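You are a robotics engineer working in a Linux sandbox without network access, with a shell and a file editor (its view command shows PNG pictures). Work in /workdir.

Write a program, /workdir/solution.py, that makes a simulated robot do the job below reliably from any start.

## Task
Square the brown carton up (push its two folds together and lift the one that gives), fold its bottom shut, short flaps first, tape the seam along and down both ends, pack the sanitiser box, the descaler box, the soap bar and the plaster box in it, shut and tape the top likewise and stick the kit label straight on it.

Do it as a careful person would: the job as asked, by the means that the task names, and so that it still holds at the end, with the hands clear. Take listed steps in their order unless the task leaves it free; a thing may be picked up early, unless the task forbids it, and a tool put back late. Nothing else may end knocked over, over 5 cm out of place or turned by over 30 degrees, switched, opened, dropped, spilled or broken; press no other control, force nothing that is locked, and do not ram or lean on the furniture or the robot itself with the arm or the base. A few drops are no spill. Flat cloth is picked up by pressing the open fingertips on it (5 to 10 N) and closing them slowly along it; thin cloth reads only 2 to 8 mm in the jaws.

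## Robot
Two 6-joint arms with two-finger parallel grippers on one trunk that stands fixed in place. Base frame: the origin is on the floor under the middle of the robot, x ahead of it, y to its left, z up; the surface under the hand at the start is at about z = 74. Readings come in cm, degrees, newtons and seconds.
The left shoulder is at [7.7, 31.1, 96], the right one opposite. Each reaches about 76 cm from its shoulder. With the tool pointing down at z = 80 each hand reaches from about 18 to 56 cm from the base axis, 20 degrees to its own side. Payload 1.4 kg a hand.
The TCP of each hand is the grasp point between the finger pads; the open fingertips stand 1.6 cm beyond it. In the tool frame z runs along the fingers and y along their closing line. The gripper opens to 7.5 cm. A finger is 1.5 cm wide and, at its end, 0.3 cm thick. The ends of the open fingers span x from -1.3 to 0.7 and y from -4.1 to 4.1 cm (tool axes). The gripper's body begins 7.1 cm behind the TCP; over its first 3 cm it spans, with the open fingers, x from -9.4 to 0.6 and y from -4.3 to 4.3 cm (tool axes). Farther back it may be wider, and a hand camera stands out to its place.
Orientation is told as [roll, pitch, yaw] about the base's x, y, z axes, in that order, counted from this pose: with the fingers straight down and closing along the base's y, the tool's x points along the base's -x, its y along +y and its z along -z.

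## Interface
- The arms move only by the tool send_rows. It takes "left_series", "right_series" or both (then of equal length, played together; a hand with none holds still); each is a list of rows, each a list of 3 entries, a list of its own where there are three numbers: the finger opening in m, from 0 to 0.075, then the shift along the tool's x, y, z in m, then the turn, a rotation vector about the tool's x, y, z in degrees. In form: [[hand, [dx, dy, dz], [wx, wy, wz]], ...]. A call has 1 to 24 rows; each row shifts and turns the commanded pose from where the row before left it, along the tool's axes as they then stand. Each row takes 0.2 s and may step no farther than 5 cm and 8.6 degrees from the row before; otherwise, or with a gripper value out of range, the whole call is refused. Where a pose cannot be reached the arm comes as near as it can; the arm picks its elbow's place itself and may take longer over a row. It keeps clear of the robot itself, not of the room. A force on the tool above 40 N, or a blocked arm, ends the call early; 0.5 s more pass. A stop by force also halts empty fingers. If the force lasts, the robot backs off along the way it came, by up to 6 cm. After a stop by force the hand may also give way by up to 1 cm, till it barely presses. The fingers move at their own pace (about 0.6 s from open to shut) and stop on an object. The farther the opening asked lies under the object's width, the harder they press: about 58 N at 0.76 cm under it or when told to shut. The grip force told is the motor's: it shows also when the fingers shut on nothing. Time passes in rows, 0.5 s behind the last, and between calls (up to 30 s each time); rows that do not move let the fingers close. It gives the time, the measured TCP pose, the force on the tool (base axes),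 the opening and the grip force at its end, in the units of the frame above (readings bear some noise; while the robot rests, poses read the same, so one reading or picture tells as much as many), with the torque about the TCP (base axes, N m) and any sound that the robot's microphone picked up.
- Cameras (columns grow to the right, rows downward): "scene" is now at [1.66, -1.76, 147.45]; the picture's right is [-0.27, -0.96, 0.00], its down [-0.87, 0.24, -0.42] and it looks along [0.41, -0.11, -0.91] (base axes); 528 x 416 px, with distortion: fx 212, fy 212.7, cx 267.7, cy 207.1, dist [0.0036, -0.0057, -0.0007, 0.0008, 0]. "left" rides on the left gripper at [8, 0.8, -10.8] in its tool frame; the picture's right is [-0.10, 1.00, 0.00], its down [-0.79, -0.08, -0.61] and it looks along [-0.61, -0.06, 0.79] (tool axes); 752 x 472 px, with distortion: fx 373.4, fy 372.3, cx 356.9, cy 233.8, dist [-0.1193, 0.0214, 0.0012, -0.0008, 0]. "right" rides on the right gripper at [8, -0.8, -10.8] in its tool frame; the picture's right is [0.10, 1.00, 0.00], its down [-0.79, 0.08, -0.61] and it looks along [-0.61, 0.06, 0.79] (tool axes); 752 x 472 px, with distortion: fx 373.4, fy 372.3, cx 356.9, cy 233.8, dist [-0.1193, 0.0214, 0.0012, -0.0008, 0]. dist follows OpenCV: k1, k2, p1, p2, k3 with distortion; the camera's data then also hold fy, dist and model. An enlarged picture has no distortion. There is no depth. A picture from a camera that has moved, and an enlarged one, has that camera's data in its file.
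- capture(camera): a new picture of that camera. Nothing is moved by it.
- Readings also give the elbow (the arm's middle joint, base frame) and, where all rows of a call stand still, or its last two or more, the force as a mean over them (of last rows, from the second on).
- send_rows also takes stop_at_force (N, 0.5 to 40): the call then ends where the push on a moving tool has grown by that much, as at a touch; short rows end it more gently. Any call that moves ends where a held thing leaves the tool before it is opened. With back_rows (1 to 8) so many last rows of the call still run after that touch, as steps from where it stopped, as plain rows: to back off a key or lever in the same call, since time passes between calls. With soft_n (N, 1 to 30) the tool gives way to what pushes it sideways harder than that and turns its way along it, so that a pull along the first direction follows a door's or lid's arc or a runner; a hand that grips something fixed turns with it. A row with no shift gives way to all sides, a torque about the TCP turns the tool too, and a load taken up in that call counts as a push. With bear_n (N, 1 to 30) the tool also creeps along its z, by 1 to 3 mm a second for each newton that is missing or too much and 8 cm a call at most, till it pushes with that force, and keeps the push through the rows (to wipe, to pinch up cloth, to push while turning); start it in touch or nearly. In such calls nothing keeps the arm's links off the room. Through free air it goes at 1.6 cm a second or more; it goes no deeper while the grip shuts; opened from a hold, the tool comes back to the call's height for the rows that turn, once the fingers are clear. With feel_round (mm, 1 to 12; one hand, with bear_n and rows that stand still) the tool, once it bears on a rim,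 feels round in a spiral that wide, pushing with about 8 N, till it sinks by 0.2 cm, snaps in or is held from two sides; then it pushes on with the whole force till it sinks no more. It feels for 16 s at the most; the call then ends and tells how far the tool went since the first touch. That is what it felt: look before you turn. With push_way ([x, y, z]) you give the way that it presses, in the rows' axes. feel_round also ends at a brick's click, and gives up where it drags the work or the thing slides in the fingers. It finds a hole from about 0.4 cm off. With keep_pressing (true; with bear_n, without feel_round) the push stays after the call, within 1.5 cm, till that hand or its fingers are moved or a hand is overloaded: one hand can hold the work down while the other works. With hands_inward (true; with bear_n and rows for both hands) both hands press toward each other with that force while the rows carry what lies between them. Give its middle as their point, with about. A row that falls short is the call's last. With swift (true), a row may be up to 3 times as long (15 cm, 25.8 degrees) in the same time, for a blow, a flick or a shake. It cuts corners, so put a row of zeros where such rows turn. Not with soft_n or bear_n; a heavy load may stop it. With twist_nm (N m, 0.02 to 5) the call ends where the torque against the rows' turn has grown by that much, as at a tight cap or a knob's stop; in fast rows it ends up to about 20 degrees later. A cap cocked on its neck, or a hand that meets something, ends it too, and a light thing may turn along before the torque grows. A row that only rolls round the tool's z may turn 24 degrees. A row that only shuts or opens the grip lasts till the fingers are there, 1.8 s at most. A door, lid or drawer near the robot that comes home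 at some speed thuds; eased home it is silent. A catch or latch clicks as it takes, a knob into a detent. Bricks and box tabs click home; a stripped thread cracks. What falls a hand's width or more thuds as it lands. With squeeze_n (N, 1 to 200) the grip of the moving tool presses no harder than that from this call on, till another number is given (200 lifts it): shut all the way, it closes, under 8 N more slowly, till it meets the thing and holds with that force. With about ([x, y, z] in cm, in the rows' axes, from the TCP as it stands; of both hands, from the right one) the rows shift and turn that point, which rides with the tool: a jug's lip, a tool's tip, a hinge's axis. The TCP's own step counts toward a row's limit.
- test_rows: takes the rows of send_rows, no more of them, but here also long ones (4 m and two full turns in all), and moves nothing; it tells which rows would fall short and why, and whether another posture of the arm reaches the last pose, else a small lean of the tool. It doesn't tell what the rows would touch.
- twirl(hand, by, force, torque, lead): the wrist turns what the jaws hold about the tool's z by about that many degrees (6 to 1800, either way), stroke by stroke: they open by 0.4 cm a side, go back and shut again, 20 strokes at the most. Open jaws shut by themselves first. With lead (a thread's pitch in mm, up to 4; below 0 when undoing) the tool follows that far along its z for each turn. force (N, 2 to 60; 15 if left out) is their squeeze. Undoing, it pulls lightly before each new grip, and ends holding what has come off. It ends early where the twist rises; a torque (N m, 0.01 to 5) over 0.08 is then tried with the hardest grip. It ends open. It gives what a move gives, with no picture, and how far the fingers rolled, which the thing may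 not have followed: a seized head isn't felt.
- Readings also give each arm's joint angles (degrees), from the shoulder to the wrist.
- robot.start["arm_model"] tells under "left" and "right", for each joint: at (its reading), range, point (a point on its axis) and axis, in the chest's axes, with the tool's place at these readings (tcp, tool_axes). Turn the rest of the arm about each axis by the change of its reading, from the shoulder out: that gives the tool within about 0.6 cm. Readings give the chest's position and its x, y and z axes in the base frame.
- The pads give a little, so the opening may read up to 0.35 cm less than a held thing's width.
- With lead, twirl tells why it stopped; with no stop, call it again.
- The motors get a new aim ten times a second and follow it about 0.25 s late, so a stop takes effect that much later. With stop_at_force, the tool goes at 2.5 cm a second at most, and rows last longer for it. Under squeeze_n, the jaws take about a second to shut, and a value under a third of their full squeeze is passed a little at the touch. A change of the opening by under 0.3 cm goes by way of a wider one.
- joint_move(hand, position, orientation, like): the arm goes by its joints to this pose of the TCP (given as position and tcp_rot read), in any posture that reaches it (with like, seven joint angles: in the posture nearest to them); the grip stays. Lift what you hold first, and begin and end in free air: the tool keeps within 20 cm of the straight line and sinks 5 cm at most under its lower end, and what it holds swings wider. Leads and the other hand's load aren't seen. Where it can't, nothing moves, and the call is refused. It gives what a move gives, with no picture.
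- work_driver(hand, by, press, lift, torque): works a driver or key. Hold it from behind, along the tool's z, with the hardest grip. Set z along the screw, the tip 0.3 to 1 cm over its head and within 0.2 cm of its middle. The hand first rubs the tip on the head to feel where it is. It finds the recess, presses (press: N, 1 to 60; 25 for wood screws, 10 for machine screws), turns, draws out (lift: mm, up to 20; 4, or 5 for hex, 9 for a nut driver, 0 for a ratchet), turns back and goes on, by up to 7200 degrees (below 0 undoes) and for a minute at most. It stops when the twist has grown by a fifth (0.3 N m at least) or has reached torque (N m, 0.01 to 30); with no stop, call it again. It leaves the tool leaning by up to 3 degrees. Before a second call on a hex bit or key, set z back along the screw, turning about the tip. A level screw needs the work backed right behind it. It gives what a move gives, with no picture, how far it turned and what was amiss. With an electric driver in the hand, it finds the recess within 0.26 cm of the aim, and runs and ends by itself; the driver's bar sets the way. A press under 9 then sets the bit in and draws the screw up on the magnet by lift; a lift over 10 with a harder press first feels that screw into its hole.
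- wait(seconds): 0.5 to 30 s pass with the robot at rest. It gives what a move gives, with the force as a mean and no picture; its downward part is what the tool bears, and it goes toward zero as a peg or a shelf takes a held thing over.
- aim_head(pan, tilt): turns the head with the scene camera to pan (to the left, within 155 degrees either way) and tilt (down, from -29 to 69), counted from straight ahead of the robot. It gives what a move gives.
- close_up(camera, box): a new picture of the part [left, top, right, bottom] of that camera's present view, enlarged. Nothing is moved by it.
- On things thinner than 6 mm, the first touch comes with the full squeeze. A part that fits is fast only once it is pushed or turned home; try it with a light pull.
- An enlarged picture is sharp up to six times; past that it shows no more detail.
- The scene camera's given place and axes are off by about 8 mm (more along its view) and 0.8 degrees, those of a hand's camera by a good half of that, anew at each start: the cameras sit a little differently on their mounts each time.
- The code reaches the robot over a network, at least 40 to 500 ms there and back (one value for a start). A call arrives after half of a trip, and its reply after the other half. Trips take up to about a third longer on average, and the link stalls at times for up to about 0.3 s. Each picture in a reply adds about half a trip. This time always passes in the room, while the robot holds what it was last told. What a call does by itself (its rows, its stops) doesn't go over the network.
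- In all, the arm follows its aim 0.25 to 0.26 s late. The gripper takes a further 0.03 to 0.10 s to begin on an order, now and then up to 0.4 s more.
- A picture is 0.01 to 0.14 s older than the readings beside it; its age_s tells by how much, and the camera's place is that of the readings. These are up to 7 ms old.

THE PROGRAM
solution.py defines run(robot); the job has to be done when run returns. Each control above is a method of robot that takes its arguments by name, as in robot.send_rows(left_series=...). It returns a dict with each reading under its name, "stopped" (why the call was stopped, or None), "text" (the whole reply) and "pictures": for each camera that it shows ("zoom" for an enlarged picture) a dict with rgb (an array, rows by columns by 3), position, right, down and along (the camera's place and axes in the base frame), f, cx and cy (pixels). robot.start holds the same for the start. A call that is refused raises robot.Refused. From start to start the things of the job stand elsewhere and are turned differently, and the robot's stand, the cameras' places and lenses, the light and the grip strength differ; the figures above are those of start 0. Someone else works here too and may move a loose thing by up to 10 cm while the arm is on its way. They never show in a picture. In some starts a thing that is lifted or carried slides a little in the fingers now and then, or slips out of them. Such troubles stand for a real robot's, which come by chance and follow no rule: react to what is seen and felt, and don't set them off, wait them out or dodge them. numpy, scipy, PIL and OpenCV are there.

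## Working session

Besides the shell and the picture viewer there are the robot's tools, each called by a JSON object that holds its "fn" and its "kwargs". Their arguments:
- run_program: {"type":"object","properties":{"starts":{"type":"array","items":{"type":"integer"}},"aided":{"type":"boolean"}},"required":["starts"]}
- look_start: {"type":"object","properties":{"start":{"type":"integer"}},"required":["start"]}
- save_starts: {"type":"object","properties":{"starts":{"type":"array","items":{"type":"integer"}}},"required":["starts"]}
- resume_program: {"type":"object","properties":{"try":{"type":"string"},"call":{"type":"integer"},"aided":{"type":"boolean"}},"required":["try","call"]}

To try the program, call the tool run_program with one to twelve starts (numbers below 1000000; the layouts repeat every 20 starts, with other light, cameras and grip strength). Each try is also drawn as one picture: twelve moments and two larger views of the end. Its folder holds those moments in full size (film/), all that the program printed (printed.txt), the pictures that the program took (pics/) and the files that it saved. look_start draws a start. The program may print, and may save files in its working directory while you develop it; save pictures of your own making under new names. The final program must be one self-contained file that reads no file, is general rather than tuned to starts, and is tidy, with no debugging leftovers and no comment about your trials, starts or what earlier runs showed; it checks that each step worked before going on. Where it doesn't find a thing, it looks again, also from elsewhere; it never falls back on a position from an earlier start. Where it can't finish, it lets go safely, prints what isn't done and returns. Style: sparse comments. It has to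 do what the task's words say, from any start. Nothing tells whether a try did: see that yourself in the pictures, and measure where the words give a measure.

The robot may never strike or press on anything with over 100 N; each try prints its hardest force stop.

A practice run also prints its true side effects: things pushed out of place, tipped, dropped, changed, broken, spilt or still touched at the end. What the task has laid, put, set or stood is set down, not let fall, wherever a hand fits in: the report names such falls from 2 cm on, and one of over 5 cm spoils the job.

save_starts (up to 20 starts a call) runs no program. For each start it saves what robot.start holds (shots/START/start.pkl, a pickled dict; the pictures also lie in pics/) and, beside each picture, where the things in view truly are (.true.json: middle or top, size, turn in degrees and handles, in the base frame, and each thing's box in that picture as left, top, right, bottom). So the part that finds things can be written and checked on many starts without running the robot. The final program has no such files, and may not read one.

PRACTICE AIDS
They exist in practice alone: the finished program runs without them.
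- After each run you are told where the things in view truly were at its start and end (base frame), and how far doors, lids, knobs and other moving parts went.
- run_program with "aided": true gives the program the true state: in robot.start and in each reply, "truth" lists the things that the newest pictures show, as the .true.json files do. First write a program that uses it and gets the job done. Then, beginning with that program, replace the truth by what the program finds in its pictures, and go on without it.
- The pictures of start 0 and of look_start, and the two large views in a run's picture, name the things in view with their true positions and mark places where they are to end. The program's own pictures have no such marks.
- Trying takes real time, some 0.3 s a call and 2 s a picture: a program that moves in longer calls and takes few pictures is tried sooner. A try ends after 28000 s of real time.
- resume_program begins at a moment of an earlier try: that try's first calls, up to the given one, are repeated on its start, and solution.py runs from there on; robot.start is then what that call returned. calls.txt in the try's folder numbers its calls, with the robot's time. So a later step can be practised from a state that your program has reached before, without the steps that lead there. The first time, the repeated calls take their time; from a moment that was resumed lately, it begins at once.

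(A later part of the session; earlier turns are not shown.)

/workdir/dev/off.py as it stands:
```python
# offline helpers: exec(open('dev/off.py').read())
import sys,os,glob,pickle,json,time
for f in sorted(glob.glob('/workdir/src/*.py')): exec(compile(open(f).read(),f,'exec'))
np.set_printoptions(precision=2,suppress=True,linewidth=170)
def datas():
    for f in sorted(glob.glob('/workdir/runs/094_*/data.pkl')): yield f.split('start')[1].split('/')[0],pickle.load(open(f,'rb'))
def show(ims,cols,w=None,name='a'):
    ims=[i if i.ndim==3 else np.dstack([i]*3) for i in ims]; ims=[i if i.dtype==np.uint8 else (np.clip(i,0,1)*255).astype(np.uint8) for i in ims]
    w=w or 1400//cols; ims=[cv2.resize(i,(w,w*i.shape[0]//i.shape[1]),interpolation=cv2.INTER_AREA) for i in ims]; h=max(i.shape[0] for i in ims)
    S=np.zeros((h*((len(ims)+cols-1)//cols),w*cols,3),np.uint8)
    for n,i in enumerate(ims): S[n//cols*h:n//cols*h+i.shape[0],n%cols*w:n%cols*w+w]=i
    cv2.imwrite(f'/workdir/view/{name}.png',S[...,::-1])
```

```bash
cd /workdir; cat dev/flow.py
```

```text
def lean(toward,angle,x): return frame(unit(toward)*sin(angle)-Z*cos(angle),x)
def see_flat(b):
    c=b.truth()['C']; return Place(vec(*c['centre'])-10*Rz(c['yaw'])@X,c['yaw'])
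def see_box(b):
    c,R=dbg.pose(b.truth()); yaw=wrap(bearing(R[:,0]),180); P('   box',c.round(1),round(yaw),'tilt',round(np.degrees(np.arccos(min(1,abs(R[2,1])))))); return Place(c,yaw)

def crack(b):
    at=see_flat(b); S,A=at.u,at.v
    RL=Rz(-45)@Ry(-30)@DOWN
    RR=lambda l: lean(A,l,-S)
    d=unit(at(17,1)-at(22,-12))
    H=lambda f: tip(at(17,1,1.2),RL,-11*Z-f*d)
    b.move(left=[tip(at(-5,0,18),RL,g=0),tip(at(17,1,4),RL)],right=[tip(at(24,-8,18),Rz(-45)@Ry(-15)@DOWN,g=0),tip(at(22,-13.7,3),RR(0),g=0)],hold=2)
    b.settle(LEFT,RIGHT)
    b.move(left=tip(at(17,1,1),RL),right=tip(at(22,-13.7,0),RR(0),(0,0,-1)),step=1)
    b.move(left=[H(0),H(3)],step=.7)
    b.move(right=[tip(at(22,-12.3),RR(0),-Z),tip(at(22,-12.2),RR(0),3*d-Z)],step=.5)
    b.move(right=[tip(at(22,-11.9,0),RR(38),5*d)],step=1)
    fs=lambda a: np.interp(a,[0,35,65,80],[5,3,2,2])
    ft=lambda a: np.interp(a,[0,13,80],[0,3.5,7])
    b.move(right=[tip(at(22,-5-6.8*cos(a),.3+6.8*sin(a)),RR(38),fs(a)*(d*cos(a)-Z*sin(a))+ft(a)*(d*sin(a)+Z*cos(a))) for a in (6,13,20,28,36,44)],step=.7)
    b.call('wait',seconds=3); b.truth()
    b.move(right=tip(at(22,-12.5,3.6),RR(38)),step=1)
    b.move(left=[tip(at(17,1,1),RL),tip(at(10,0,8),RL)],right=tip(at(25,-14,8),RR(25)),step=2)

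def square(b):
    at=see_flat(b); S,A=at.u,at.v
    dl=Rz(-20)@A
    RP=lean(dl,50,Rz(90)@dl)
    Rr=lambda l: lean(-S,l,-A)
    a0=-4
    P2=lambda th,r=14: at(20+r*cos(th),a0,.35+r*sin(th))
    b.move(left=[tip(at(12,-14,8),RP),tip(at(17,-13.5,2.2),RP)],right=[tip(at(35.5,-8,9),Rr(10)),tip(at(35.5,a0,4),Rr(20))]); b.settle(LEFT,RIGHT)
    b.move(left=[tip(at(17.3,-10.2,1),RP),tip(at(17.3,-10.2,.3),RP,-2*Z)],right=tip(at(35.5,a0,.1),Rr(20)),step=1)
    Pn=lambda F: tip(at(17.3,-10.2,.3),RP,-12*Z+F)
    b.move(left=Pn(ZERO),step=1)
    e=unit(at(17.3,-9)-at(34,a0))
    b.move(left=Pn(-3*e),right=tip(at(34,a0,.1),Rr(20),5*e),step=.5)
    def W(th,k=1):
        t=e*sin(th)+Z*cos(th); r=e*cos(th)-Z*sin(th)
        F=np.interp(th,[0,45,90],[5,4,1])*r+np.interp(th,[0,25,135],[1,3,4])*t
        p=P2(th)+.4*S*np.interp(th,[0,60],[0,1])-Z*np.interp(th,[0,15,90],[.5,1,1.5]) if th<95 else P2(th,12.5)+.6*(S*sin(th)-Z*cos(th))
        return tip(p,Rr(np.interp(th,[0,60,100],[20,10,20])),k*F)
    b.move(right=[W(th) for th in (10,25,45,65,85,100,115,128,137)],step=.8); b.truth()
    b.call('wait',seconds=5)
    b.move(right=[W(th,0) for th in (128,115,100,85,75)],step=.8)
    b.move(left=[tip(at(17.3,-10.2,.6),RP),tip(at(16,-15,4),RP)],step=1)
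    b.move(left=tip(at(12,-16,14),lean(Rz(-45)@A,45,Rz(45)@A)),right=Way(vec(38,-36,98),DOWN))


def pinch(end,side,splay,beta,along,flip,r=4.6):
    "TCP pose in the carton's axes for a pinch of a long flap"
    out=end*Y*cos(splay)+side*Z*sin(splay)
    z=-out*cos(beta)+X*sin(beta); y=flip*np.cross(out,X)
    return vec(along,end*5.05,side*7.17)+r*out,np.column_stack([np.cross(y,z),y,z])
def room(b,name,ways):
    return min(b.hands[name].arm.solve(w.p,w.R)[1] for w in ways)
def carry(b,paths,grips):
    G=lambda g,c,R,back=0,grip=None: Way(c+R@(g[0]-back*g[1][:,2]),R@g[1],grip=grip)
    sc=[(room(b,n,[G(g,*poses[0],6),G(g,*poses[-1],5)]+[G(g,*p) for p in poses]),n,i,k) for k,poses in enumerate(paths) for i,g in enumerate(grips) for n in HANDS]
    s,name,i,k=max(sc); g=grips[i]; poses=paths[k]; P('   carry',name,i,k,round(s))
    M=lambda ways,**k: b.move(**{name:ways},**k)
    first=G(g,*poses[0],6,4)
    M([first._replace(p=vec(*first.p[:2],max(first.p[2],100))),first]); M(G(g,*poses[0]),step=1.5,hold=2); b.settle(name)
    b.truth(); b.set_grip(name,0); b.truth()
    M([G(g,*p) for p in poses[1:-1]],hold=2,step=2); b.settle(name); b.truth()
    M(G(g,poses[-1][0]-.4*Z,poses[-1][1]),step=.7,hold=2); b.truth()
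    b.set_grip(name,3); M(G(g,*poses[-1],5),step=1.5)
    return name
def low(R): return TABLE+abs(R[2])@vec(10.4,12.2,7.4)
def park(b,*names):
    b.move(**{n:Way(vec(34,(20 if n==LEFT else -36),102),Rz(-20 if n==LEFT else 0)@Ry(-15)@DOWN) for n in names})
def stand(b,SPOT=None):
    SPOT=SPOT or globals()['SPOT']
    T=b.truth(); y0=T['C']['yaw']; c=vec(*T['C']['centre'])+7.17*Z
    c1=vec(*SPOT[:2],86.2); poses=[(c,Rz(y0))]
    for t in np.linspace(0,1,9):
        R=Rz(y0+t*(SPOT[2]-y0))@Rx(-90*t); p=c+(c1-c)*t; p[2]=low(R)+2; poses.append((p,R))
    poses.append((c1,R))
    sp=-T['back bottom flap']['now']
    park(b,carry(b,[poses],[pinch(-1,1,sp,be,-2,1) for be in (60,50,40,30,20,0)]))
    see_box(b)
def swivel(b,x,y,yaw):
    T=b.truth(); c,R=dbg.pose(T); end=1 if R[2,1]>0 else -1
    y0=bearing(R[:,0]); R=Rz(y0)@Rx(90*end); c1=vec(x,y,c[2]); paths=[]
    d=wrap(yaw-y0,180)
    for turn in d,d-180*np.sign(d):
        paths.append([(c,R)]+[(c+(c1-c)*t+1.5*Z,Rz(turn*t)@R) for t in np.linspace(0,1,7)]+[(c1,Rz(turn)@R)])
    grips=[pinch(end,side,-T[k]['now'],be,0,fl) for side,nm in ((1,'back'),(-1,'front')) for k in [nm+(' top' if end>0 else ' bottom')+' flap'] if k in T for be in (-15,0,15) for fl in (1,-1)]
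    park(b,carry(b,paths,grips)); see_box(b)
SPOT=(43,-17,-25); ACROSS=(42,-12,-85)
def along(b): swivel(b,*SPOT)

def easiest(b,n,options,make):
    return max(options,key=lambda o:min(14,room(b,n,make(o))))
def fingertip(h): return h.p+1.4*h.R[:,2]
class Flap:
    def __init__(s,at,inn,half,rim,side=0):
        s.inn=inn; s.hinge=at(0,0,rim)+side*(at.v if abs(half)>9 else at.u)-half*inn
    def normal(s,ph): return s.inn*cos(ph)-Z*sin(ph)
    def point(s,ph,r,gap=0): return s.hinge+r*(s.inn*sin(ph)+Z*cos(ph))-gap*s.normal(ph)
    def angle(s,p):
        d=p-s.hinge; return np.degrees(np.arctan2(d@s.inn,d[2])+np.arcsin(.5/max(1,np.hypot(d@s.inn,d[2]))))
def press_flap(b,n,flap,R,ph,end,f,brace,r=5.3):
    o=LEFT if n==RIGHT else RIGHT
    for _ in range(10):
        goal=min(ph+24,end); way=min(90,ph+14)
        b.move(**{n:tip(flap.point(goal,np.interp(goal,(90,130),(r,r-1)),.5),R(goal),f*flap.normal(way)),o:brace(f*cos(way))},step=.6)
        now=flap.angle(fingertip(b.hands[n]))
        T=b.truth(False); P('   ',round(goal),round(now),round(norm(fingertip(b.hands[n])-flap.hinge),1),round(f,1),[round(t['now']) for k,t in T.items() if 'flap' in k and abs(t['now'])>5],T.get('C',{}).get('centre'),round(T.get('left wall',{}).get('now',0)))
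        if now>end-5: break
        if now<min(ph+10,end): f+=1.2
        ph=max(now,ph)
    else: raise Trouble('flap')
    return now
def over(flap,R,start): return [tip(flap.point(start,9,3),R(start),g=0),tip(flap.point(start,5.3,3),R(start),g=0)]
def off(flap,R): return [tip(flap.point(*a),R(a[0])) for a in ((90,5.3,.5),(75,5.3,1.5),(45,5.3,3.5),(20,8,3))]
def pick_lean(b,n,flap,options,start,end):
    return easiest(b,n,options,lambda R:over(flap,R,start)+[tip(flap.point(ph,5.3),R(ph)) for ph in np.linspace(start,end,5)])
def leaning(e,az,first,last=None):
    d=Rz(az)@e
    return lambda ph: lean(d,np.interp(ph,(10,70),(first,last or first)),-e)
def wall(flap,R,f=0,gap=.6,z=-1.2): return tip(flap.point(0,z,gap),R,f*flap.inn,0)
def clip_on(flap,e,ph,beta,back=0,F=ZERO,g=None,r=4.6):
    R=frame(e*sin(beta)-cos(beta)*(flap.point(ph,1)-flap.hinge),-e); p=flap.point(ph,r)-back*R[:,2]
    return Way(p,R,F,np.cross(flap.hinge-p,F),g)
def clip(b,n,flap,way,ph,to,betas):
    beta=easiest(b,n,betas,lambda be:[clip_on(flap,way,ph,be,7),clip_on(flap,way,to,be)]); P('   beta',beta)
    K=lambda ph,**k: clip_on(flap,way,ph,beta,**k)
    up=K(ph,back=7,g=4); M=lambda w,**k: b.move(**{n:w},**k)
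    M(b.hands[n].swing(up._replace(p=up.p+2*Z),up)); M(K(ph),step=2); b.settle(n); b.set_grip(n,0,squeeze_n=200)
    M(K(to,F=-5*Z),step=1)
    def release():
        M(K(to)); b.set_grip(n,4); M(K(to,back=7),step=2); park(b,n)
    return (lambda F: K(to,F=F-5*Z)),release
def fold(b,n,flap,options,start,deep,f,hold,grip=0,now=0):
    R=pick_lean(b,n,flap,options,start,deep); up,down=[w._replace(grip=grip) for w in over(flap,R,start)]
    M=lambda w,**k: b.move(**{n:w},**k)
    M(b.hands[n].swing(up._replace(p=vec(*up.p[:2],max(up.p[2],flap.hinge[2]+10.5))),up)); M(down,step=2); b.settle(n)
    M(tip(flap.point(start,5.3,.5),R(start)),step=1)
    press_flap(b,n,flap,R,max(0,start) if start>-25 else start,deep,f,lambda f:hold(-f*flap.inn))
    b.call('wait',seconds=5); b.truth()
    M(off(flap,R) if deep>90 else [tip(flap.point(0,5.3,2),R(0)),tip(flap.point(-10,8,3),R(0))],step=1.5)
def first_flap(b,rim=16.9,near=0):
    park(b,LEFT,RIGHT); at=see_box(b); e,m=at.u,at.v
    hold,release=clip(b,RIGHT,Flap(at,-e,10.17,rim,-1),m,0,0,(20,30,40,50)); at=see_box(b)
    if near<-25: fold(b,LEFT,Flap(at,e,10.17,rim,2),[lambda ph,R=lean(Rz(az)@e,l,m):R for l,az in ((52,-15),(58,-25))],near,30,3.5,hold)
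    fold(b,LEFT,Flap(at,e,10.17,rim,0),[leaning(e,az,l,k) for l,k,az in ((52,40,-15),(55,45,-25))],-5,125,4.5,hold)
    park(b,LEFT); release()
def short_flaps(b,rim=16.9,deep=143,now=-23,near=60):
    at=see_box(b); e,m=at.u,at.v
    hold,release=clip(b,LEFT,Flap(at,-m,7.17,rim+.35,2),e,now,-30,(40,50,60)); at=see_box(b)
    fold(b,RIGHT,Flap(at,e,10.17,rim,0),[leaning(e,15,15)],near,deep,4.5,hold)
    fold(b,RIGHT,Flap(at,-e,10.17,rim,1),[leaning(e,az,l,24) for l,az in ((30,0),(38,8),(45,12),(52,15))],-10,deep,4.5,hold)
    park(b,RIGHT); release()
def long_flaps(b,rim=17.25):
    for n,o,start in (LEFT,RIGHT,-32),(RIGHT,LEFT,-15):
        at=see_box(b); e,m=at.u,at.v
        F={LEFT:Flap(at,-m,7.17,rim,-2),RIGHT:Flap(at,m,7.17,rim,-2)}
        Rs={LEFT:[frame(-k*m+j*e-Z,-e) for k,j in ((.6,.7),(.7,1),(.9,1.3))],RIGHT:[frame(.6*m+.25*e-Z,-X)]}
        R=pick_lean(b,n,F[n],[lambda ph,R=R:R for R in Rs[n]],start,90)
        B=easiest(b,o,Rs[o],lambda R:[wall(F[o],R,gap=5,z=7),wall(F[o],R)])
        up,down=over(F[n],R,start)
        b.move(**{n:b.hands[n].swing(up),o:b.hands[o].swing(wall(F[o],B,gap=6,z=8))})
        b.move(**{n:down,o:wall(F[o],B,gap=4)},step=2); b.settle(LEFT,RIGHT)
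        b.move(**{n:tip(F[n].point(start,5.3,.5),R(0)),o:wall(F[o],B)},step=1)
        press_flap(b,n,F[n],R,start+15,90,6.5,lambda f:wall(F[o],B,f),r=5.8)
        b.call('wait',seconds=3); b.truth()
        b.move(**{n:off(F[n],R),o:[wall(F[o],B,gap=4)]*3+[wall(F[o],B,gap=6,z=7)]},step=1.5)
    park(b,LEFT,RIGHT); see_box(b)
TILT=25; GU=4
def gun_way(roller,e,gam,F=ZERO,grip=None):
    m=Rz(90)@e; u=e*cos(gam)-Z*sin(gam); v=Z*cos(gam)+e*sin(gam)
    arm=(23.3-GU)*u-3.2*v
    return Way(roller-arm,frame(m*cos(TILT)+u*sin(TILT),u),F+4.5*Z,np.cross(arm,F)+np.cross(6*u,4.5*Z),grip)
def lying(at,z,sx,load=0,grip=None):
    t=TILT if sx>0 else 10
    return Way(at(GU if sx>0 else 2,0,2.2+z),frame(-Z*cos(t)+at.u*sin(t),sx*at.u),load*4.5*Z,load*np.cross(7*at.u,4.5*Z),grip)
def grab(b,at,sx):
    b.move(right=b.right.swing(lying(at,12,sx,grip=5),lying(at,6,sx))); b.settle(RIGHT)
    b.move(right=lying(at,0,sx),step=1.5); b.settle(RIGHT); b.set_grip(RIGHT,0,squeeze_n=200); P('   grip',b.right.opening)
def drop(b,at,sx):
    b.move(right=lying(at,2,sx,1),step=1.5); b.settle(RIGHT)
    b.move(right=[lying(at,0,sx,1),lying(at,0,sx)],step=.7,hold=1); b.set_grip(RIGHT,5)
    b.move(right=lying(at,10,sx))
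HOME=Place((38.3,-47.4),8); REST=Place((41,-55),60)
def take_gun(b):
    grab(b,HOME,-1); b.move(right=lying(HOME,3,-1,1),step=1.5); b.move(right=lying(REST,3,-1,1),step=2); drop(b,REST,-1)
    grab(b,REST,1); b.move(right=lying(REST,14,1,1),step=2,hold=2)
def hold(b,top=17.6):
    at=see_box(b); b.extra={'at':(at.o,at.yaw)}
    d=Rz(-15)@at.u; R=lean(d,45,-d)
    H=lambda z,f=0,g=6: tip(at(-4,0,top+z),R,-f*Z,g)
    b.move(left=b.left.swing(H(10),H(6))); b.settle(LEFT)
    b.move(left=[H(3,3),H(0,12),H(0,17)],step=1,hold=2); b.truth()
def aim(b,top=17.4):
    at=Place(*b.extra['at'])
    w=gun_way(at(14,0,top-3),at.u,70); q=b.right.arm.solve(w.p,w.R)[0]; p,R=b.right.arm.pose(q-vec(20,0,0,0,0,0))
    ws=b.right.swing(w._replace(p=p,R=R),w)
    if os.getcwd()=='/tmp/dry':
        for w in ws: P('  roller',(w.p+w.R@vec(17.5,-3.2,8)).round(),round(b.right.arm.solve(w.p,w.R)[1]))
    b.move(right=ws,step=2); b.settle(RIGHT)
def tape(b,top=17.4,g0=70,g1=44,f=5.3):
    at=Place(*b.extra['at']); e=at.u; h=b.right
    G=lambda a,z,gam,F=ZERO: gun_way(at(a,0,top+z),e,gam,F)
    w=G(0,0,g0); arm=w.R.T@(at(0,0,top)-w.p)
    def go(ways,k=.7,**o):
        b.move(right=ways,step=k,**o)
        c=at.R.T@(h.p+h.R@arm-at(0,0,top)); T=b.truth(False); g=h.goal
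        P('   goal',(at.R.T@(g.p+g.R@arm-at(0,0,top))).round(1),'is',c.round(1),T.get('C',{}).get('centre'),' '.join(b.heard)); return c[0],c[2]
    z=-4.2; go(G(13,z,g0),1.5,hold=2); b.settle(RIGHT)
    a,_=go([G(11.65,z,g0),G(11.65,z,g0,-f*e)],.4,hold=3); far=np.clip(a,9.5,14)
    a,_=go(G(far,z,g0,-f*e),.4,hold=3)
    a,_=go(G(far,-2.5,g0,-f*e),.4)
    a,_=go(G(far,-.5,g0,-f*e),.4); far=min(a,far)
    a,z=go(G(far,2,g0,-3*e),.4,hold=1)
    a,z=go(G(min(a,far-2.5),1.3,g0,-6*Z),.5,hold=1); z=np.clip(z,-1,3.5)
    a,z=go(G(far-4.5,z,g0,-6*Z),.5,hold=1); z=np.clip(z,-1,3.5)
    R=easiest(b,LEFT,[frame(-k*at.v+j*e-Z,-e) for k,j in ((.8,.5),(1,.8),(1.3,1.1))],lambda R:[tip(at(1,5,top+z),R) for z in (0,4)])
    b.move(left=[b.left.goal._replace(force=ZERO,torque=ZERO),Way(b.left.goal.p+2*Z-e),Way(b.left.goal.p+3*Z+6*at.v)],step=1.5); b.truth()
    b.move(left=[tip(at(1,5,top+3),R,g=0),tip(at(1,5,top),R),tip(at(1,5,top),R,-14*Z)],step=1.5); b.truth()
    go(G(far-13,z,55,-6*Z)); x=far-19; a,z=go(G(x,z,g1,-6*Z)); level=np.clip(z,-1,3.5)
    for _ in range(9):
        x-=.7; a,z=go(G(x,level,g1,-5*Z),hold=1)
        if z<level-.7: break
    else: raise Trouble('edge')
    near=far-23.3; P('   near',round(near,1),'level',round(level,1))
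    a,z=go([G(near,level-1.3,g1,2*e-3*Z),G(near,level-2.5,g1,f*e)])
    go(G(near,level-6,g1,f*e),.5,hold=2)
    go(G(near,level-6,g1+10,f*e))
    go(G(near-2,level-5,g1+6),1); go(G(near-3,5,60),1)
def gun_down(b,top=17.4):
    at=Place(*b.extra['at'])
    b.move(left=[b.left.goal._replace(force=ZERO,torque=ZERO),Way(b.left.goal.p+6*Z+6*at.v)],step=1.5)
    park(b,LEFT)
    w=b.right.goal; p,R=b.right.arm.pose(b.right.arm.solve(w.p,w.R)[0]-vec(45,0,0,0,0,0))
    b.move(right=b.right.swing(w._replace(p=p,R=R),lying(REST,14,1,1)),step=2); drop(b,REST,1)
    park(b,RIGHT); b.zoom(at(-2,0,14),55); look_far(b)
def eye_way(b,n,eye,target):
    d=unit(target-eye); C=frame(vec(-.61,0,.79),X); best=[]
    for k,t in [(k,t) for k in range(0,360,15) for t in (-15,0,15)]:
        R=frame(d,Z)@Rz(k)@Ry(t)@C.T; p=eye-R@vec(8,0,-10.8)
        best.append((min(b.hands[n].arm.solve(p,R)[1],15)+min(p[2]-80,0)*5-abs(t)/10,k,t,Way(p,R)))
    return max(best)[3]
def look_far(b):
    b.move(right=b.right.swing(eye_way(b,RIGHT,vec(55,-44,98),vec(52,-21,88))),hold=1); b.call('capture',camera='right')
def rolled(h,p,d,q6):
    R=frame(d,-X)
    for _ in range(4): R=R@Rz(-h.arm.side*ROLL*(q6-h.arm.solve(tip(p,R).p,R)[0][5]))
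    return R
ROLL=-1
def flip(b,f=7.5,z0=11):
    park(b,LEFT,RIGHT); at=see_box(b); e,m=at.u,at.v; S={LEFT:1,RIGHT:-1}
    def W(n,d,z,q6,F=0,gap=0):
        p=at(0,S[n]*(7.35+gap),z); return tip(p,rolled(b.hands[n],p,d,q6),-F*S[n]*m,0)
    Q=np.linspace(-98,98,5)
    D={n:easiest(b,n,[-S[n]*m+j*e-k*Z for k,j in ((.55,0),(.5,.25),(.4,.4),(.3,.5))],lambda d:[W(n,d,z,q*.8) for z,q in [(z0,Q[0]),(6.4,Q[-1])]+[(17,q) for q in Q]]) for n in HANDS}
    P(D)
    def go(z,q,F=f,gap=0,**o):
        b.move(**{n:W(n,D[n],z,q,F,gap) for n in HANDS},**o)
        c,Q=dbg.pose(b.truth(False)); up=at.R.T@Q[:,1]
        P('   ',z,q,*[(at.R.T@(fingertip(b.hands[n])-at.o)).round(1) for n in HANDS],'c',(at.R.T@(c-at.o)).round(1),'turn',round(np.degrees(np.arctan2(-up[0],-up[2]))),round(np.degrees(np.arcsin(up[1]))),b.heard or '', *([b.hands[n].R[:,0].round(1) for n in HANDS] if os.getcwd()=='/tmp/dry' else []))
    b.move(**{n:b.hands[n].swing(W(n,D[n],21,Q[0],gap=5)) for n in HANDS}); go(z0,Q[0],0,3,step=2); b.settle(*HANDS)
    go(z0,Q[0],0,0,step=1); go(z0,Q[0],step=.7,hold=2); go(17,Q[0],step=1)
    for q in Q[1:]: go(17,q,step=2)
    at0=at
    for t in (.33,.67,1):
        at=Place(at0.o+t*(vec(*SPOT[:2],TABLE)-at0.o),at0.yaw+t*(SPOT[2]-at0.yaw)); m=at.v; go(15,q,step=1)
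    go(12,q,step=1); go(8,q,step=1); go(6,q,step=1)
    go(6,q,0,0,step=1); go(6,q,0,4,step=1.5); go(21,q,0,6); see_box(b)
def splay(b,rim=9.9):
    at=see_box(b); e,m=at.u,at.v
    hold,release=clip(b,RIGHT,Flap(at,-e,10.17,rim,-1),m,0,0,(20,30,40,50)); at=see_box(b)
    fold(b,LEFT,Flap(at,-e,-10.17,rim,0),[leaning(-m,0,l) for l in (20,30,40)],0,110,4.5,lambda F:hold(F*.5-4*Z))
    park(b,LEFT); release(); see_box(b)
GOODS={'sanitiser box':(8.2,4.6,3.6),'descaler box':(7.8,4.4,3.0),'soap bar':(7.5,4.6,2.6),'plaster box':(7.0,4.2,2.8)}
def see_good(b,name):
    t=b.truth(False)[name]; P('   ',name,t['centre'],t['yaw'],t.get('tilt')); return vec(*t['centre']),t['yaw']
def on_good(c,yaw,size,s,l,up=0,g=None):
    d=Rz(yaw)@X; return Way(c+s*d+(size[2]/2-.2+up)*Z,lean(d,l,-d),grip=g)
def world(b,near=-55):
    T=b.truth(False); at=see_box(b)
    b.things['carton']=[at.block((-10.4,10.4),(-7.4,7.4),(0,17.4)),at.block((-16.4,-10),(-7,7),(10,14.5))]
    b.things['feeder']=[Place((57.5,16.2),13).block((-1.5,10.5),(-6,6),(0,7.5))]
    b.things['gun']=[REST.block((-6.3,25),(-4.5,8),(0,6))]
    for k,size in GOODS.items():
        if k in T: b.things[k]=[Block(vec(*T[k]['centre']),Rz(T[k]['yaw']),vec(*size)/2)]
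    return at
def pick(b,n,name,c,yaw,size,s,l):
    G=lambda up,g=None: on_good(c,yaw,size,s,l,up,g); M=lambda w,**k: b.move(**{n:w},**k); h=b.hands[n]
    b.travel(n,G(6,7.5)); M(G(3),step=2); b.settle(n); M(G(0),step=1); b.settle(n); b.set_grip(n,0,squeeze_n=20); P('    grip',h.opening)
    w=G(0); b.loads[n]=np.array([np.r_[w.R.T@(c+k*Rz(yaw)@X-w.p),2.6] for k in (-2,2)]); del b.things[name]
    M(G(6),step=2)
def relay(b,name):
    world(b); size=GOODS[name]; c,yaw=see_good(b,name); c1=vec(35,3,TABLE+size[2]/2)
    yaw,l,y1=b.choose(LEFT,[(yaw+k,l,y1) for l in (0,10,20,30) for k in (0,180) for y1 in (20,0,-20)],lambda o:[on_good(p,y,size,0,o[1],up,7.5) for p,y in ((c,o[0]),(c1,o[2])) for up in (0,6)],skip=('table',name)); P('   ',yaw,l,y1)
    pick(b,LEFT,name,c,yaw,size,0,l); G=lambda up,g=None: on_good(c1,y1,size,0,l,up,g)
    b.travel(LEFT,G(6)); b.move(left=G(2),step=2); b.settle(LEFT); b.move(left=G(-.2),step=1,hold=1); b.set_grip(LEFT,7); b.move(left=G(6)); b.loads[LEFT]=np.zeros((0,4))
    b.travel(LEFT,Way(vec(34,28,102),DOWN)); return (c1,y1) if os.getcwd()=='/tmp/dry' else see_good(b,name)
def pack(b):
    for name,(a,row) in zip(GOODS,((2.2,1),(2.6,-1),(-5.9,-1),(-6.1,1))):
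        c,yaw=relay(b,name); size=GOODS[name]; world(b); s,l=(1.5-size[0]/2,10) if a>0 else (size[0]/2-1.7,0)
        yaw=b.choose(RIGHT,(yaw,yaw+180),lambda y:[on_good(c,y,size,s,l,up) for up in (0,6)],skip=('table',name))
        pick(b,RIGHT,name,c,yaw,size,s,l); at=see_box(b)
        def G(a,k,up,g=None):
            c=at(a,3.1*row*k,.8+size[2]/2+.4*k+up); w=on_good(c,at.yaw,size,s,l,g=g); Q=rot(13*row*k*at.u)
            return w._replace(p=c+Q@(w.p-c),R=Q@w.R)
        a0=min(a,-2.5-s)
        def show(): h=b.right; P('     tcp',(at.R.T@(h.p-at.o)).round(1),'err',(at.R.T@(h.p-h.goal.p)).round(1),h.force.round(),(dbg.pose(b.truth(False))[0]-at.o).round(1))
        b.travel(RIGHT,G(a0,0,20)); b.move(right=G(a0,0,17),step=2); b.settle(RIGHT)
        b.move(right=[G(a0,0,7),G(a0,1,4.3)],step=1); b.settle(RIGHT); show()
        b.move(right=[G(a0,1,1),G(a,1,1)],step=1,hold=1); show(); b.move(right=G(a,1,-.3),step=.7,hold=1); show()
        b.set_grip(RIGHT,size[1]+1.2); b.move(right=[G(a,1,4.3),G(a0,0,7)],step=1); show(); b.move(right=G(a0,0,18),step=2); b.loads[RIGHT]=np.zeros((0,4))
        b.travel(RIGHT,Way(vec(30,-40,100),DOWN)); T=b.truth(False)
        P('   in',[(at.R.T@(vec(*T[k]['centre'])-at.o)).round(1) for k in GOODS if k in T and norm(vec(*T[k]['centre'])-at.o)<12])
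    b.zoom(at(0,0,5),50)
def top1(b): b.set_grip(RIGHT,4,squeeze_n=200); first_flap(b,9.9,-72)
def top2(b): short_flaps(b,9.9,now=0); b.zoom(see_box(b)(0,0,10),45)
def top3(b): long_flaps(b,10.3)
def top4(b): grab(b,REST,1); b.move(right=lying(REST,14,1,1),step=2,hold=2); hold(b,10.8); aim(b,10.6)
def top5(b): tape(b,10.6)
def top6(b): gun_down(b,10.6)
def shut(b):
    at=see_box(b); b.things['carton']=[at.block((-10.4,10.4),(-7.4,7.4),(0,10.7))]
    b.things['feeder']=[FEED.block((-1.5,10.5),(-6,6),(0,7.5))]; b.things['gun']=[REST.block((-6.3,25),(-4.5,8),(0,6))]; return at
FEED=Place((57.5,16.2),13)
def label_way(at,a,bb,z,pitch,side,g=None,F=ZERO):
    return Way(at(a,bb,z),frame(at.u*cos(pitch)-Z*sin(pitch),side*at.v),F,grip=g)
def label1(b):
    at=shut(b); b.travel(RIGHT,Way(vec(25,-48,100),DOWN)); b.travel(LEFT,Way(vec(25,45,100),DOWN)); b.zoom(FEED(1,0,7.5),25); b.zoom(vec(77,-14,87),70)
    side=b.choose(LEFT,(1,-1),lambda s:[label_way(FEED,-3.5,0,7.5,20,s),label_way(at,-3.5,3.6,11.5,25,s)],skip=('feeder','carton')); P('side',side)
    b.travel(LEFT,label_way(FEED,-9,0,7.5,20,side,3),hold=1); b.settle(LEFT); b.call('capture',camera='left'); b.extra['side']=side
def lab(b,at):
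    t=b.truth(False).get('kit label'); P('    label',t and (at.local(t['centre']).round(1),round(wrap(t['yaw']+90-at.yaw)),t['tilt']),'tip',at.local(fingertip(b.left)).round(1),b.left.opening,b.heard)
def label2(b):
    at=shut(b); s=b.extra['side']; L=lambda at,a,bb,z,p=20,g=None,F=ZERO: tip(at(a,bb,z),label_way(at,0,0,0,p,s).R,F,g)
    b.move(left=L(FEED,-3.2,0,7.5),step=1); b.settle(LEFT); lab(b,FEED); b.set_grip(LEFT,0,squeeze_n=200); lab(b,FEED); b.call('capture',camera='left')
    for a,z in (-3.4,8.5),(-4,10),(-5,12),(-7,15): b.move(left=L(FEED,a,0,z),step=.7); lab(b,FEED)
    b.call('capture',camera='left'); b.zoom(FEED(-2,0,12),30)
    b.travel(LEFT,L(at,-3.2,-3.6,19)); b.settle(LEFT); lab(b,at); b.call('capture',camera='left'); b.zoom(at(0,0,14),40)
def label3(b,top=10.6,row=-3.6):
    at=shut(b); s=b.extra['side']; L=lambda a,z,p=28,g=None,F=ZERO: tip(at(a,row,top+z),label_way(at,0,0,0,p,s).R,F,g)
    A=lambda th,p=28: L(4.5-7.7*cos(th),7.7*sin(th),p)
    b.move(left=A(35)._replace(p=A(35).p+1.5*Z),step=1.5); b.settle(LEFT); lab(b,at)
    for th in 35,25,15,7: b.move(left=A(th),step=.5,hold=1); lab(b,at)
    b.zoom(at(0,0,top),30)
    T=lambda R,a,bb,z,f=0: tip(at(a,row+bb,top+z),R,-f*Z,0)
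    R=b.choose(RIGHT,[frame(k*at.v+j*at.u-Z,x) for k in (.3,.6,1) for j in (-.3,0,.3) for x in (-at.u,at.u,-at.v)],lambda R:[T(R,a,0,z) for a in (3,0) for z in (0,4)],skip=('carton',)); P(R.round(1),b.ease(RIGHT,[T(R,0,0,0)],('carton',)))
    b.travel(RIGHT,T(R,2.5,0,4)); b.settle(RIGHT); b.move(right=[T(R,2.5,0,0),T(R,2.5,0,0,5)],step=1,hold=2); lab(b,at); b.zoom(at(0,0,top),30)
    b.move(right=[T(R,2.5,0,1.5),T(R,0,0,1.5),T(R,0,0,0),T(R,0,0,0,6)],step=1,hold=2); lab(b,at)
    b.set_grip(LEFT,.8); lab(b,at); b.move(left=L(-6,1.2),step=.5,hold=1); lab(b,at); b.move(left=L(-12,5),step=1); lab(b,at); b.zoom(at(0,0,top),30)
    b.travel(LEFT,Way(vec(25,45,100),DOWN))
    for a,bb in (-2,0),(-3.7,2),(-3.7,-2),(0,-2),(3.7,-2),(3.7,2),(0,2):
        g=b.right.goal; b.move(right=[Way(g.p),Way(g.p+1.5*Z),T(R,a,bb,1.5),T(R,a,bb,0),T(R,a,bb,0,5)],step=1.5,hold=1)
    g=b.right.goal; b.move(right=[Way(g.p),Way(g.p+5*Z)],step=1.5); b.travel(RIGHT,Way(vec(25,-48,100),DOWN)); lab(b,at); b.zoom(at(0,0,top),30); P(b.truth(False)['kit label'])
def gun_home(b):
    shut(b); grab(b,REST,-1); b.move(right=lying(REST,3,-1,1),step=1.5); b.move(right=lying(HOME,3,-1,1),step=2); drop(b,HOME,-1); park(b,RIGHT)
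```

```bash
cd /workdir; cat dev/collect.py; cat tools/t1.py; ls runs | tail -30
```

```text
import pickle
def corners(c,h): return np.array([c+vec(*h)*vec(i,j,k) for i in (-1,1) for j in (-1,1) for k in (-1,1)])
def collect(b):
    D={'tips':[]}
    b.move(left=b.left.swing(Way(vec(22,50,103),Rz(40)@DOWN,grip=0)),right=b.right.swing(Way(vec(22,-50,103),Rz(-40)@DOWN,grip=0)),step=4)
    b.call('aim_head',pan=-12,tilt=60)
    v=View(b.call('capture',camera='scene')['pictures']['scene']); D['scene']=v.picture; T=D['truth']=b.truth(False)
    def look(c,h): return b.call('close_up',camera='scene',box=v.box(corners(vec(*c),h)))['pictures'].get('zoom')
    D['table']=look((48,-12,74),(30,52,0))
    for k,key,h in (('flat','left wall',(21,21,0)),('board','stores board',(15,15,2)),('gun','red tape gun',(17,17,0)),('label','kit label',(10,10,0))):
        c=vec(*T.get(key,T['C'])['centre']) if k!='flat' else see_flat(b)(17,0,0)
        D[k]=look(c,h)
    for pl,pr,k in ((40,22,86),(36,-42,86),0),((48,10,86),(42,-20,86),1),((42,-12,86),(32,-40,92),2),((34,12,84),(42,-14,92),3):
        W={}
        for n,p,s in (LEFT,pl,1),(RIGHT,pr,-1):
            d=[vec(0,-s*.6,-1),vec(.3,-s*.8,-1),vec(.6,-s*1,-1),vec(.3,-s*.3,-1)][k]
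            W[n]=tip(p,frame(d,[-X,-X,vec(-1,s,0),vec(-.3,s,0)][k]))
        b.move(**{n:b.hands[n].swing(W[n]) for n in HANDS},hold=2)
        for n in HANDS:
            h=b.hands[n]; D['tips'].append((n,h.p,h.R,look(fingertip(h),(5,5,0))))
    pickle.dump(D,open('data.pkl','wb'))
exec(open('/workdir/dev/off.py').read())
def truth(k,D):
    T={}
    for f in glob.glob(f'/workdir/shots/{k}/pics/*.true.json'):
        for t in json.load(open(f))['things']: T[t['name'].replace('brown carton','').strip() or 'C']=t
    return T|D['truth']
PLATE=[cuboid(vec(0,0,86),np.eye(3),vec(16.5,31,3.5))]
OUT={}
ims=[]
for k,D in datas():
    T=truth(k,D); w=white_of(D['scene']['rgb']); t0=time.time(); obs=[]
    def V(key): v=View(D[key],white=w); v.hide(PLATE); return v
    v=V('table'); c=find_flat(v); c2=find_flat(V('flat')); tc=vec(*T['C']['centre'])+7.17*Rz(T['C']['yaw'])@X; obs.append((V('flat'),c2.o+Z,vec(*tc[:2],75)))
    line=f"{k:>2} flat {wrap(c.yaw-T['C']['yaw']):.1f} {wrap(c2.yaw-T['C']['yaw']):.1f}"
    g=find_gun(v); g2=find_gun(V('gun')); obs.append((V('gun'),g2(9,2,2.9),Place(T['red tape gun']['handles'][0],T['red tape gun']['yaw'])(9,2,2.9)))
    l2=find_label(V('label')); obs.append((V('label'),l2(0,0,7.5),vec(*T['kit label']['centre']))); line+=f" feeders {len(feeders(v))} lab {l2.yaw-T['kit label']['yaw']-90:.1f}"
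    for n in GOODS:
        for key in 'table','board':
            b=find_good(V(key),n,74.8); line+=' -' if b is None else f" {wrap(bearing(b.R[:,0])-T[n]['yaw'],180):.0f}"
        b=b or find_good(v,n,74.8)
        if b: obs.append((V(key),b.centre,vec(*T[n]['centre'])))
    px=[(u,u.project(seen),true) for u,seen,true in obs]
    def res(m): return np.r_[np.concatenate([(u.remount(m).lift(p,t[2])-t)[:2] for u,p,t in px])/.15,m/vec(.6,.6,.9,.6,.6,.6)]
    m=optimize.least_squares(res,np.zeros(6),loss='soft_l1').x; OUT[k]=m
    v.remount(m); v.hide([cuboid(c.middle,c.R,vec(20,15,1))]+[cuboid(o[2],np.eye(3),vec(6,6,2)) for o in obs[3:]]+[cuboid(g(9,2,3),g.R,vec(18,9,4))])
    e=find_edge(v,c.o); p=find_leaflet(v)
    print(line,'res',(res(m)[:-6]*1.5).round().astype(int),'edge',e and (e.o[0],e.yaw),'leaf',p and (p.o[:2].round(),p.yaw)); line='   tips'
    for n,p_,R,pic in D['tips'][:4]+D['tips'][5:6]:
        u=View(pic,m,w); q=find_fingertip(u,p_,R,3); line+=' -' if q is None else f' {n[0]}{(u.lift(q,p_[2])-p_)[:2].round(1)}'
        if k in('3','14','19'):
            im=(np.clip(u.rgb*1.3,0,1)*255).astype(np.uint8)
            if q is not None: cv2.polylines(im,[cv2.convexHull((u.project(p_+FINGERTIP@R.T)+q-u.project(p_)).astype(np.int32))],True,(255,255,0),2)
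            ims.append(im)
    print(line)
pickle.dump(OUT,open('/workdir/dev/mounts.pkl','wb')); show(ims,5,240)
074_start2
075_start2
076_start2
077_start2
078_start2
079_start2
080_start2
081_start2
082_start2
083_start2
084_start2
085_start2
086_start2
087_start2
088_start2
089_start2
090_start2
091_start2
092_start2
093_start2
094_start1
094_start11
094_start12
094_start14
094_start15
094_start19
094_start3
094_start5
094_start7
094_start9
```

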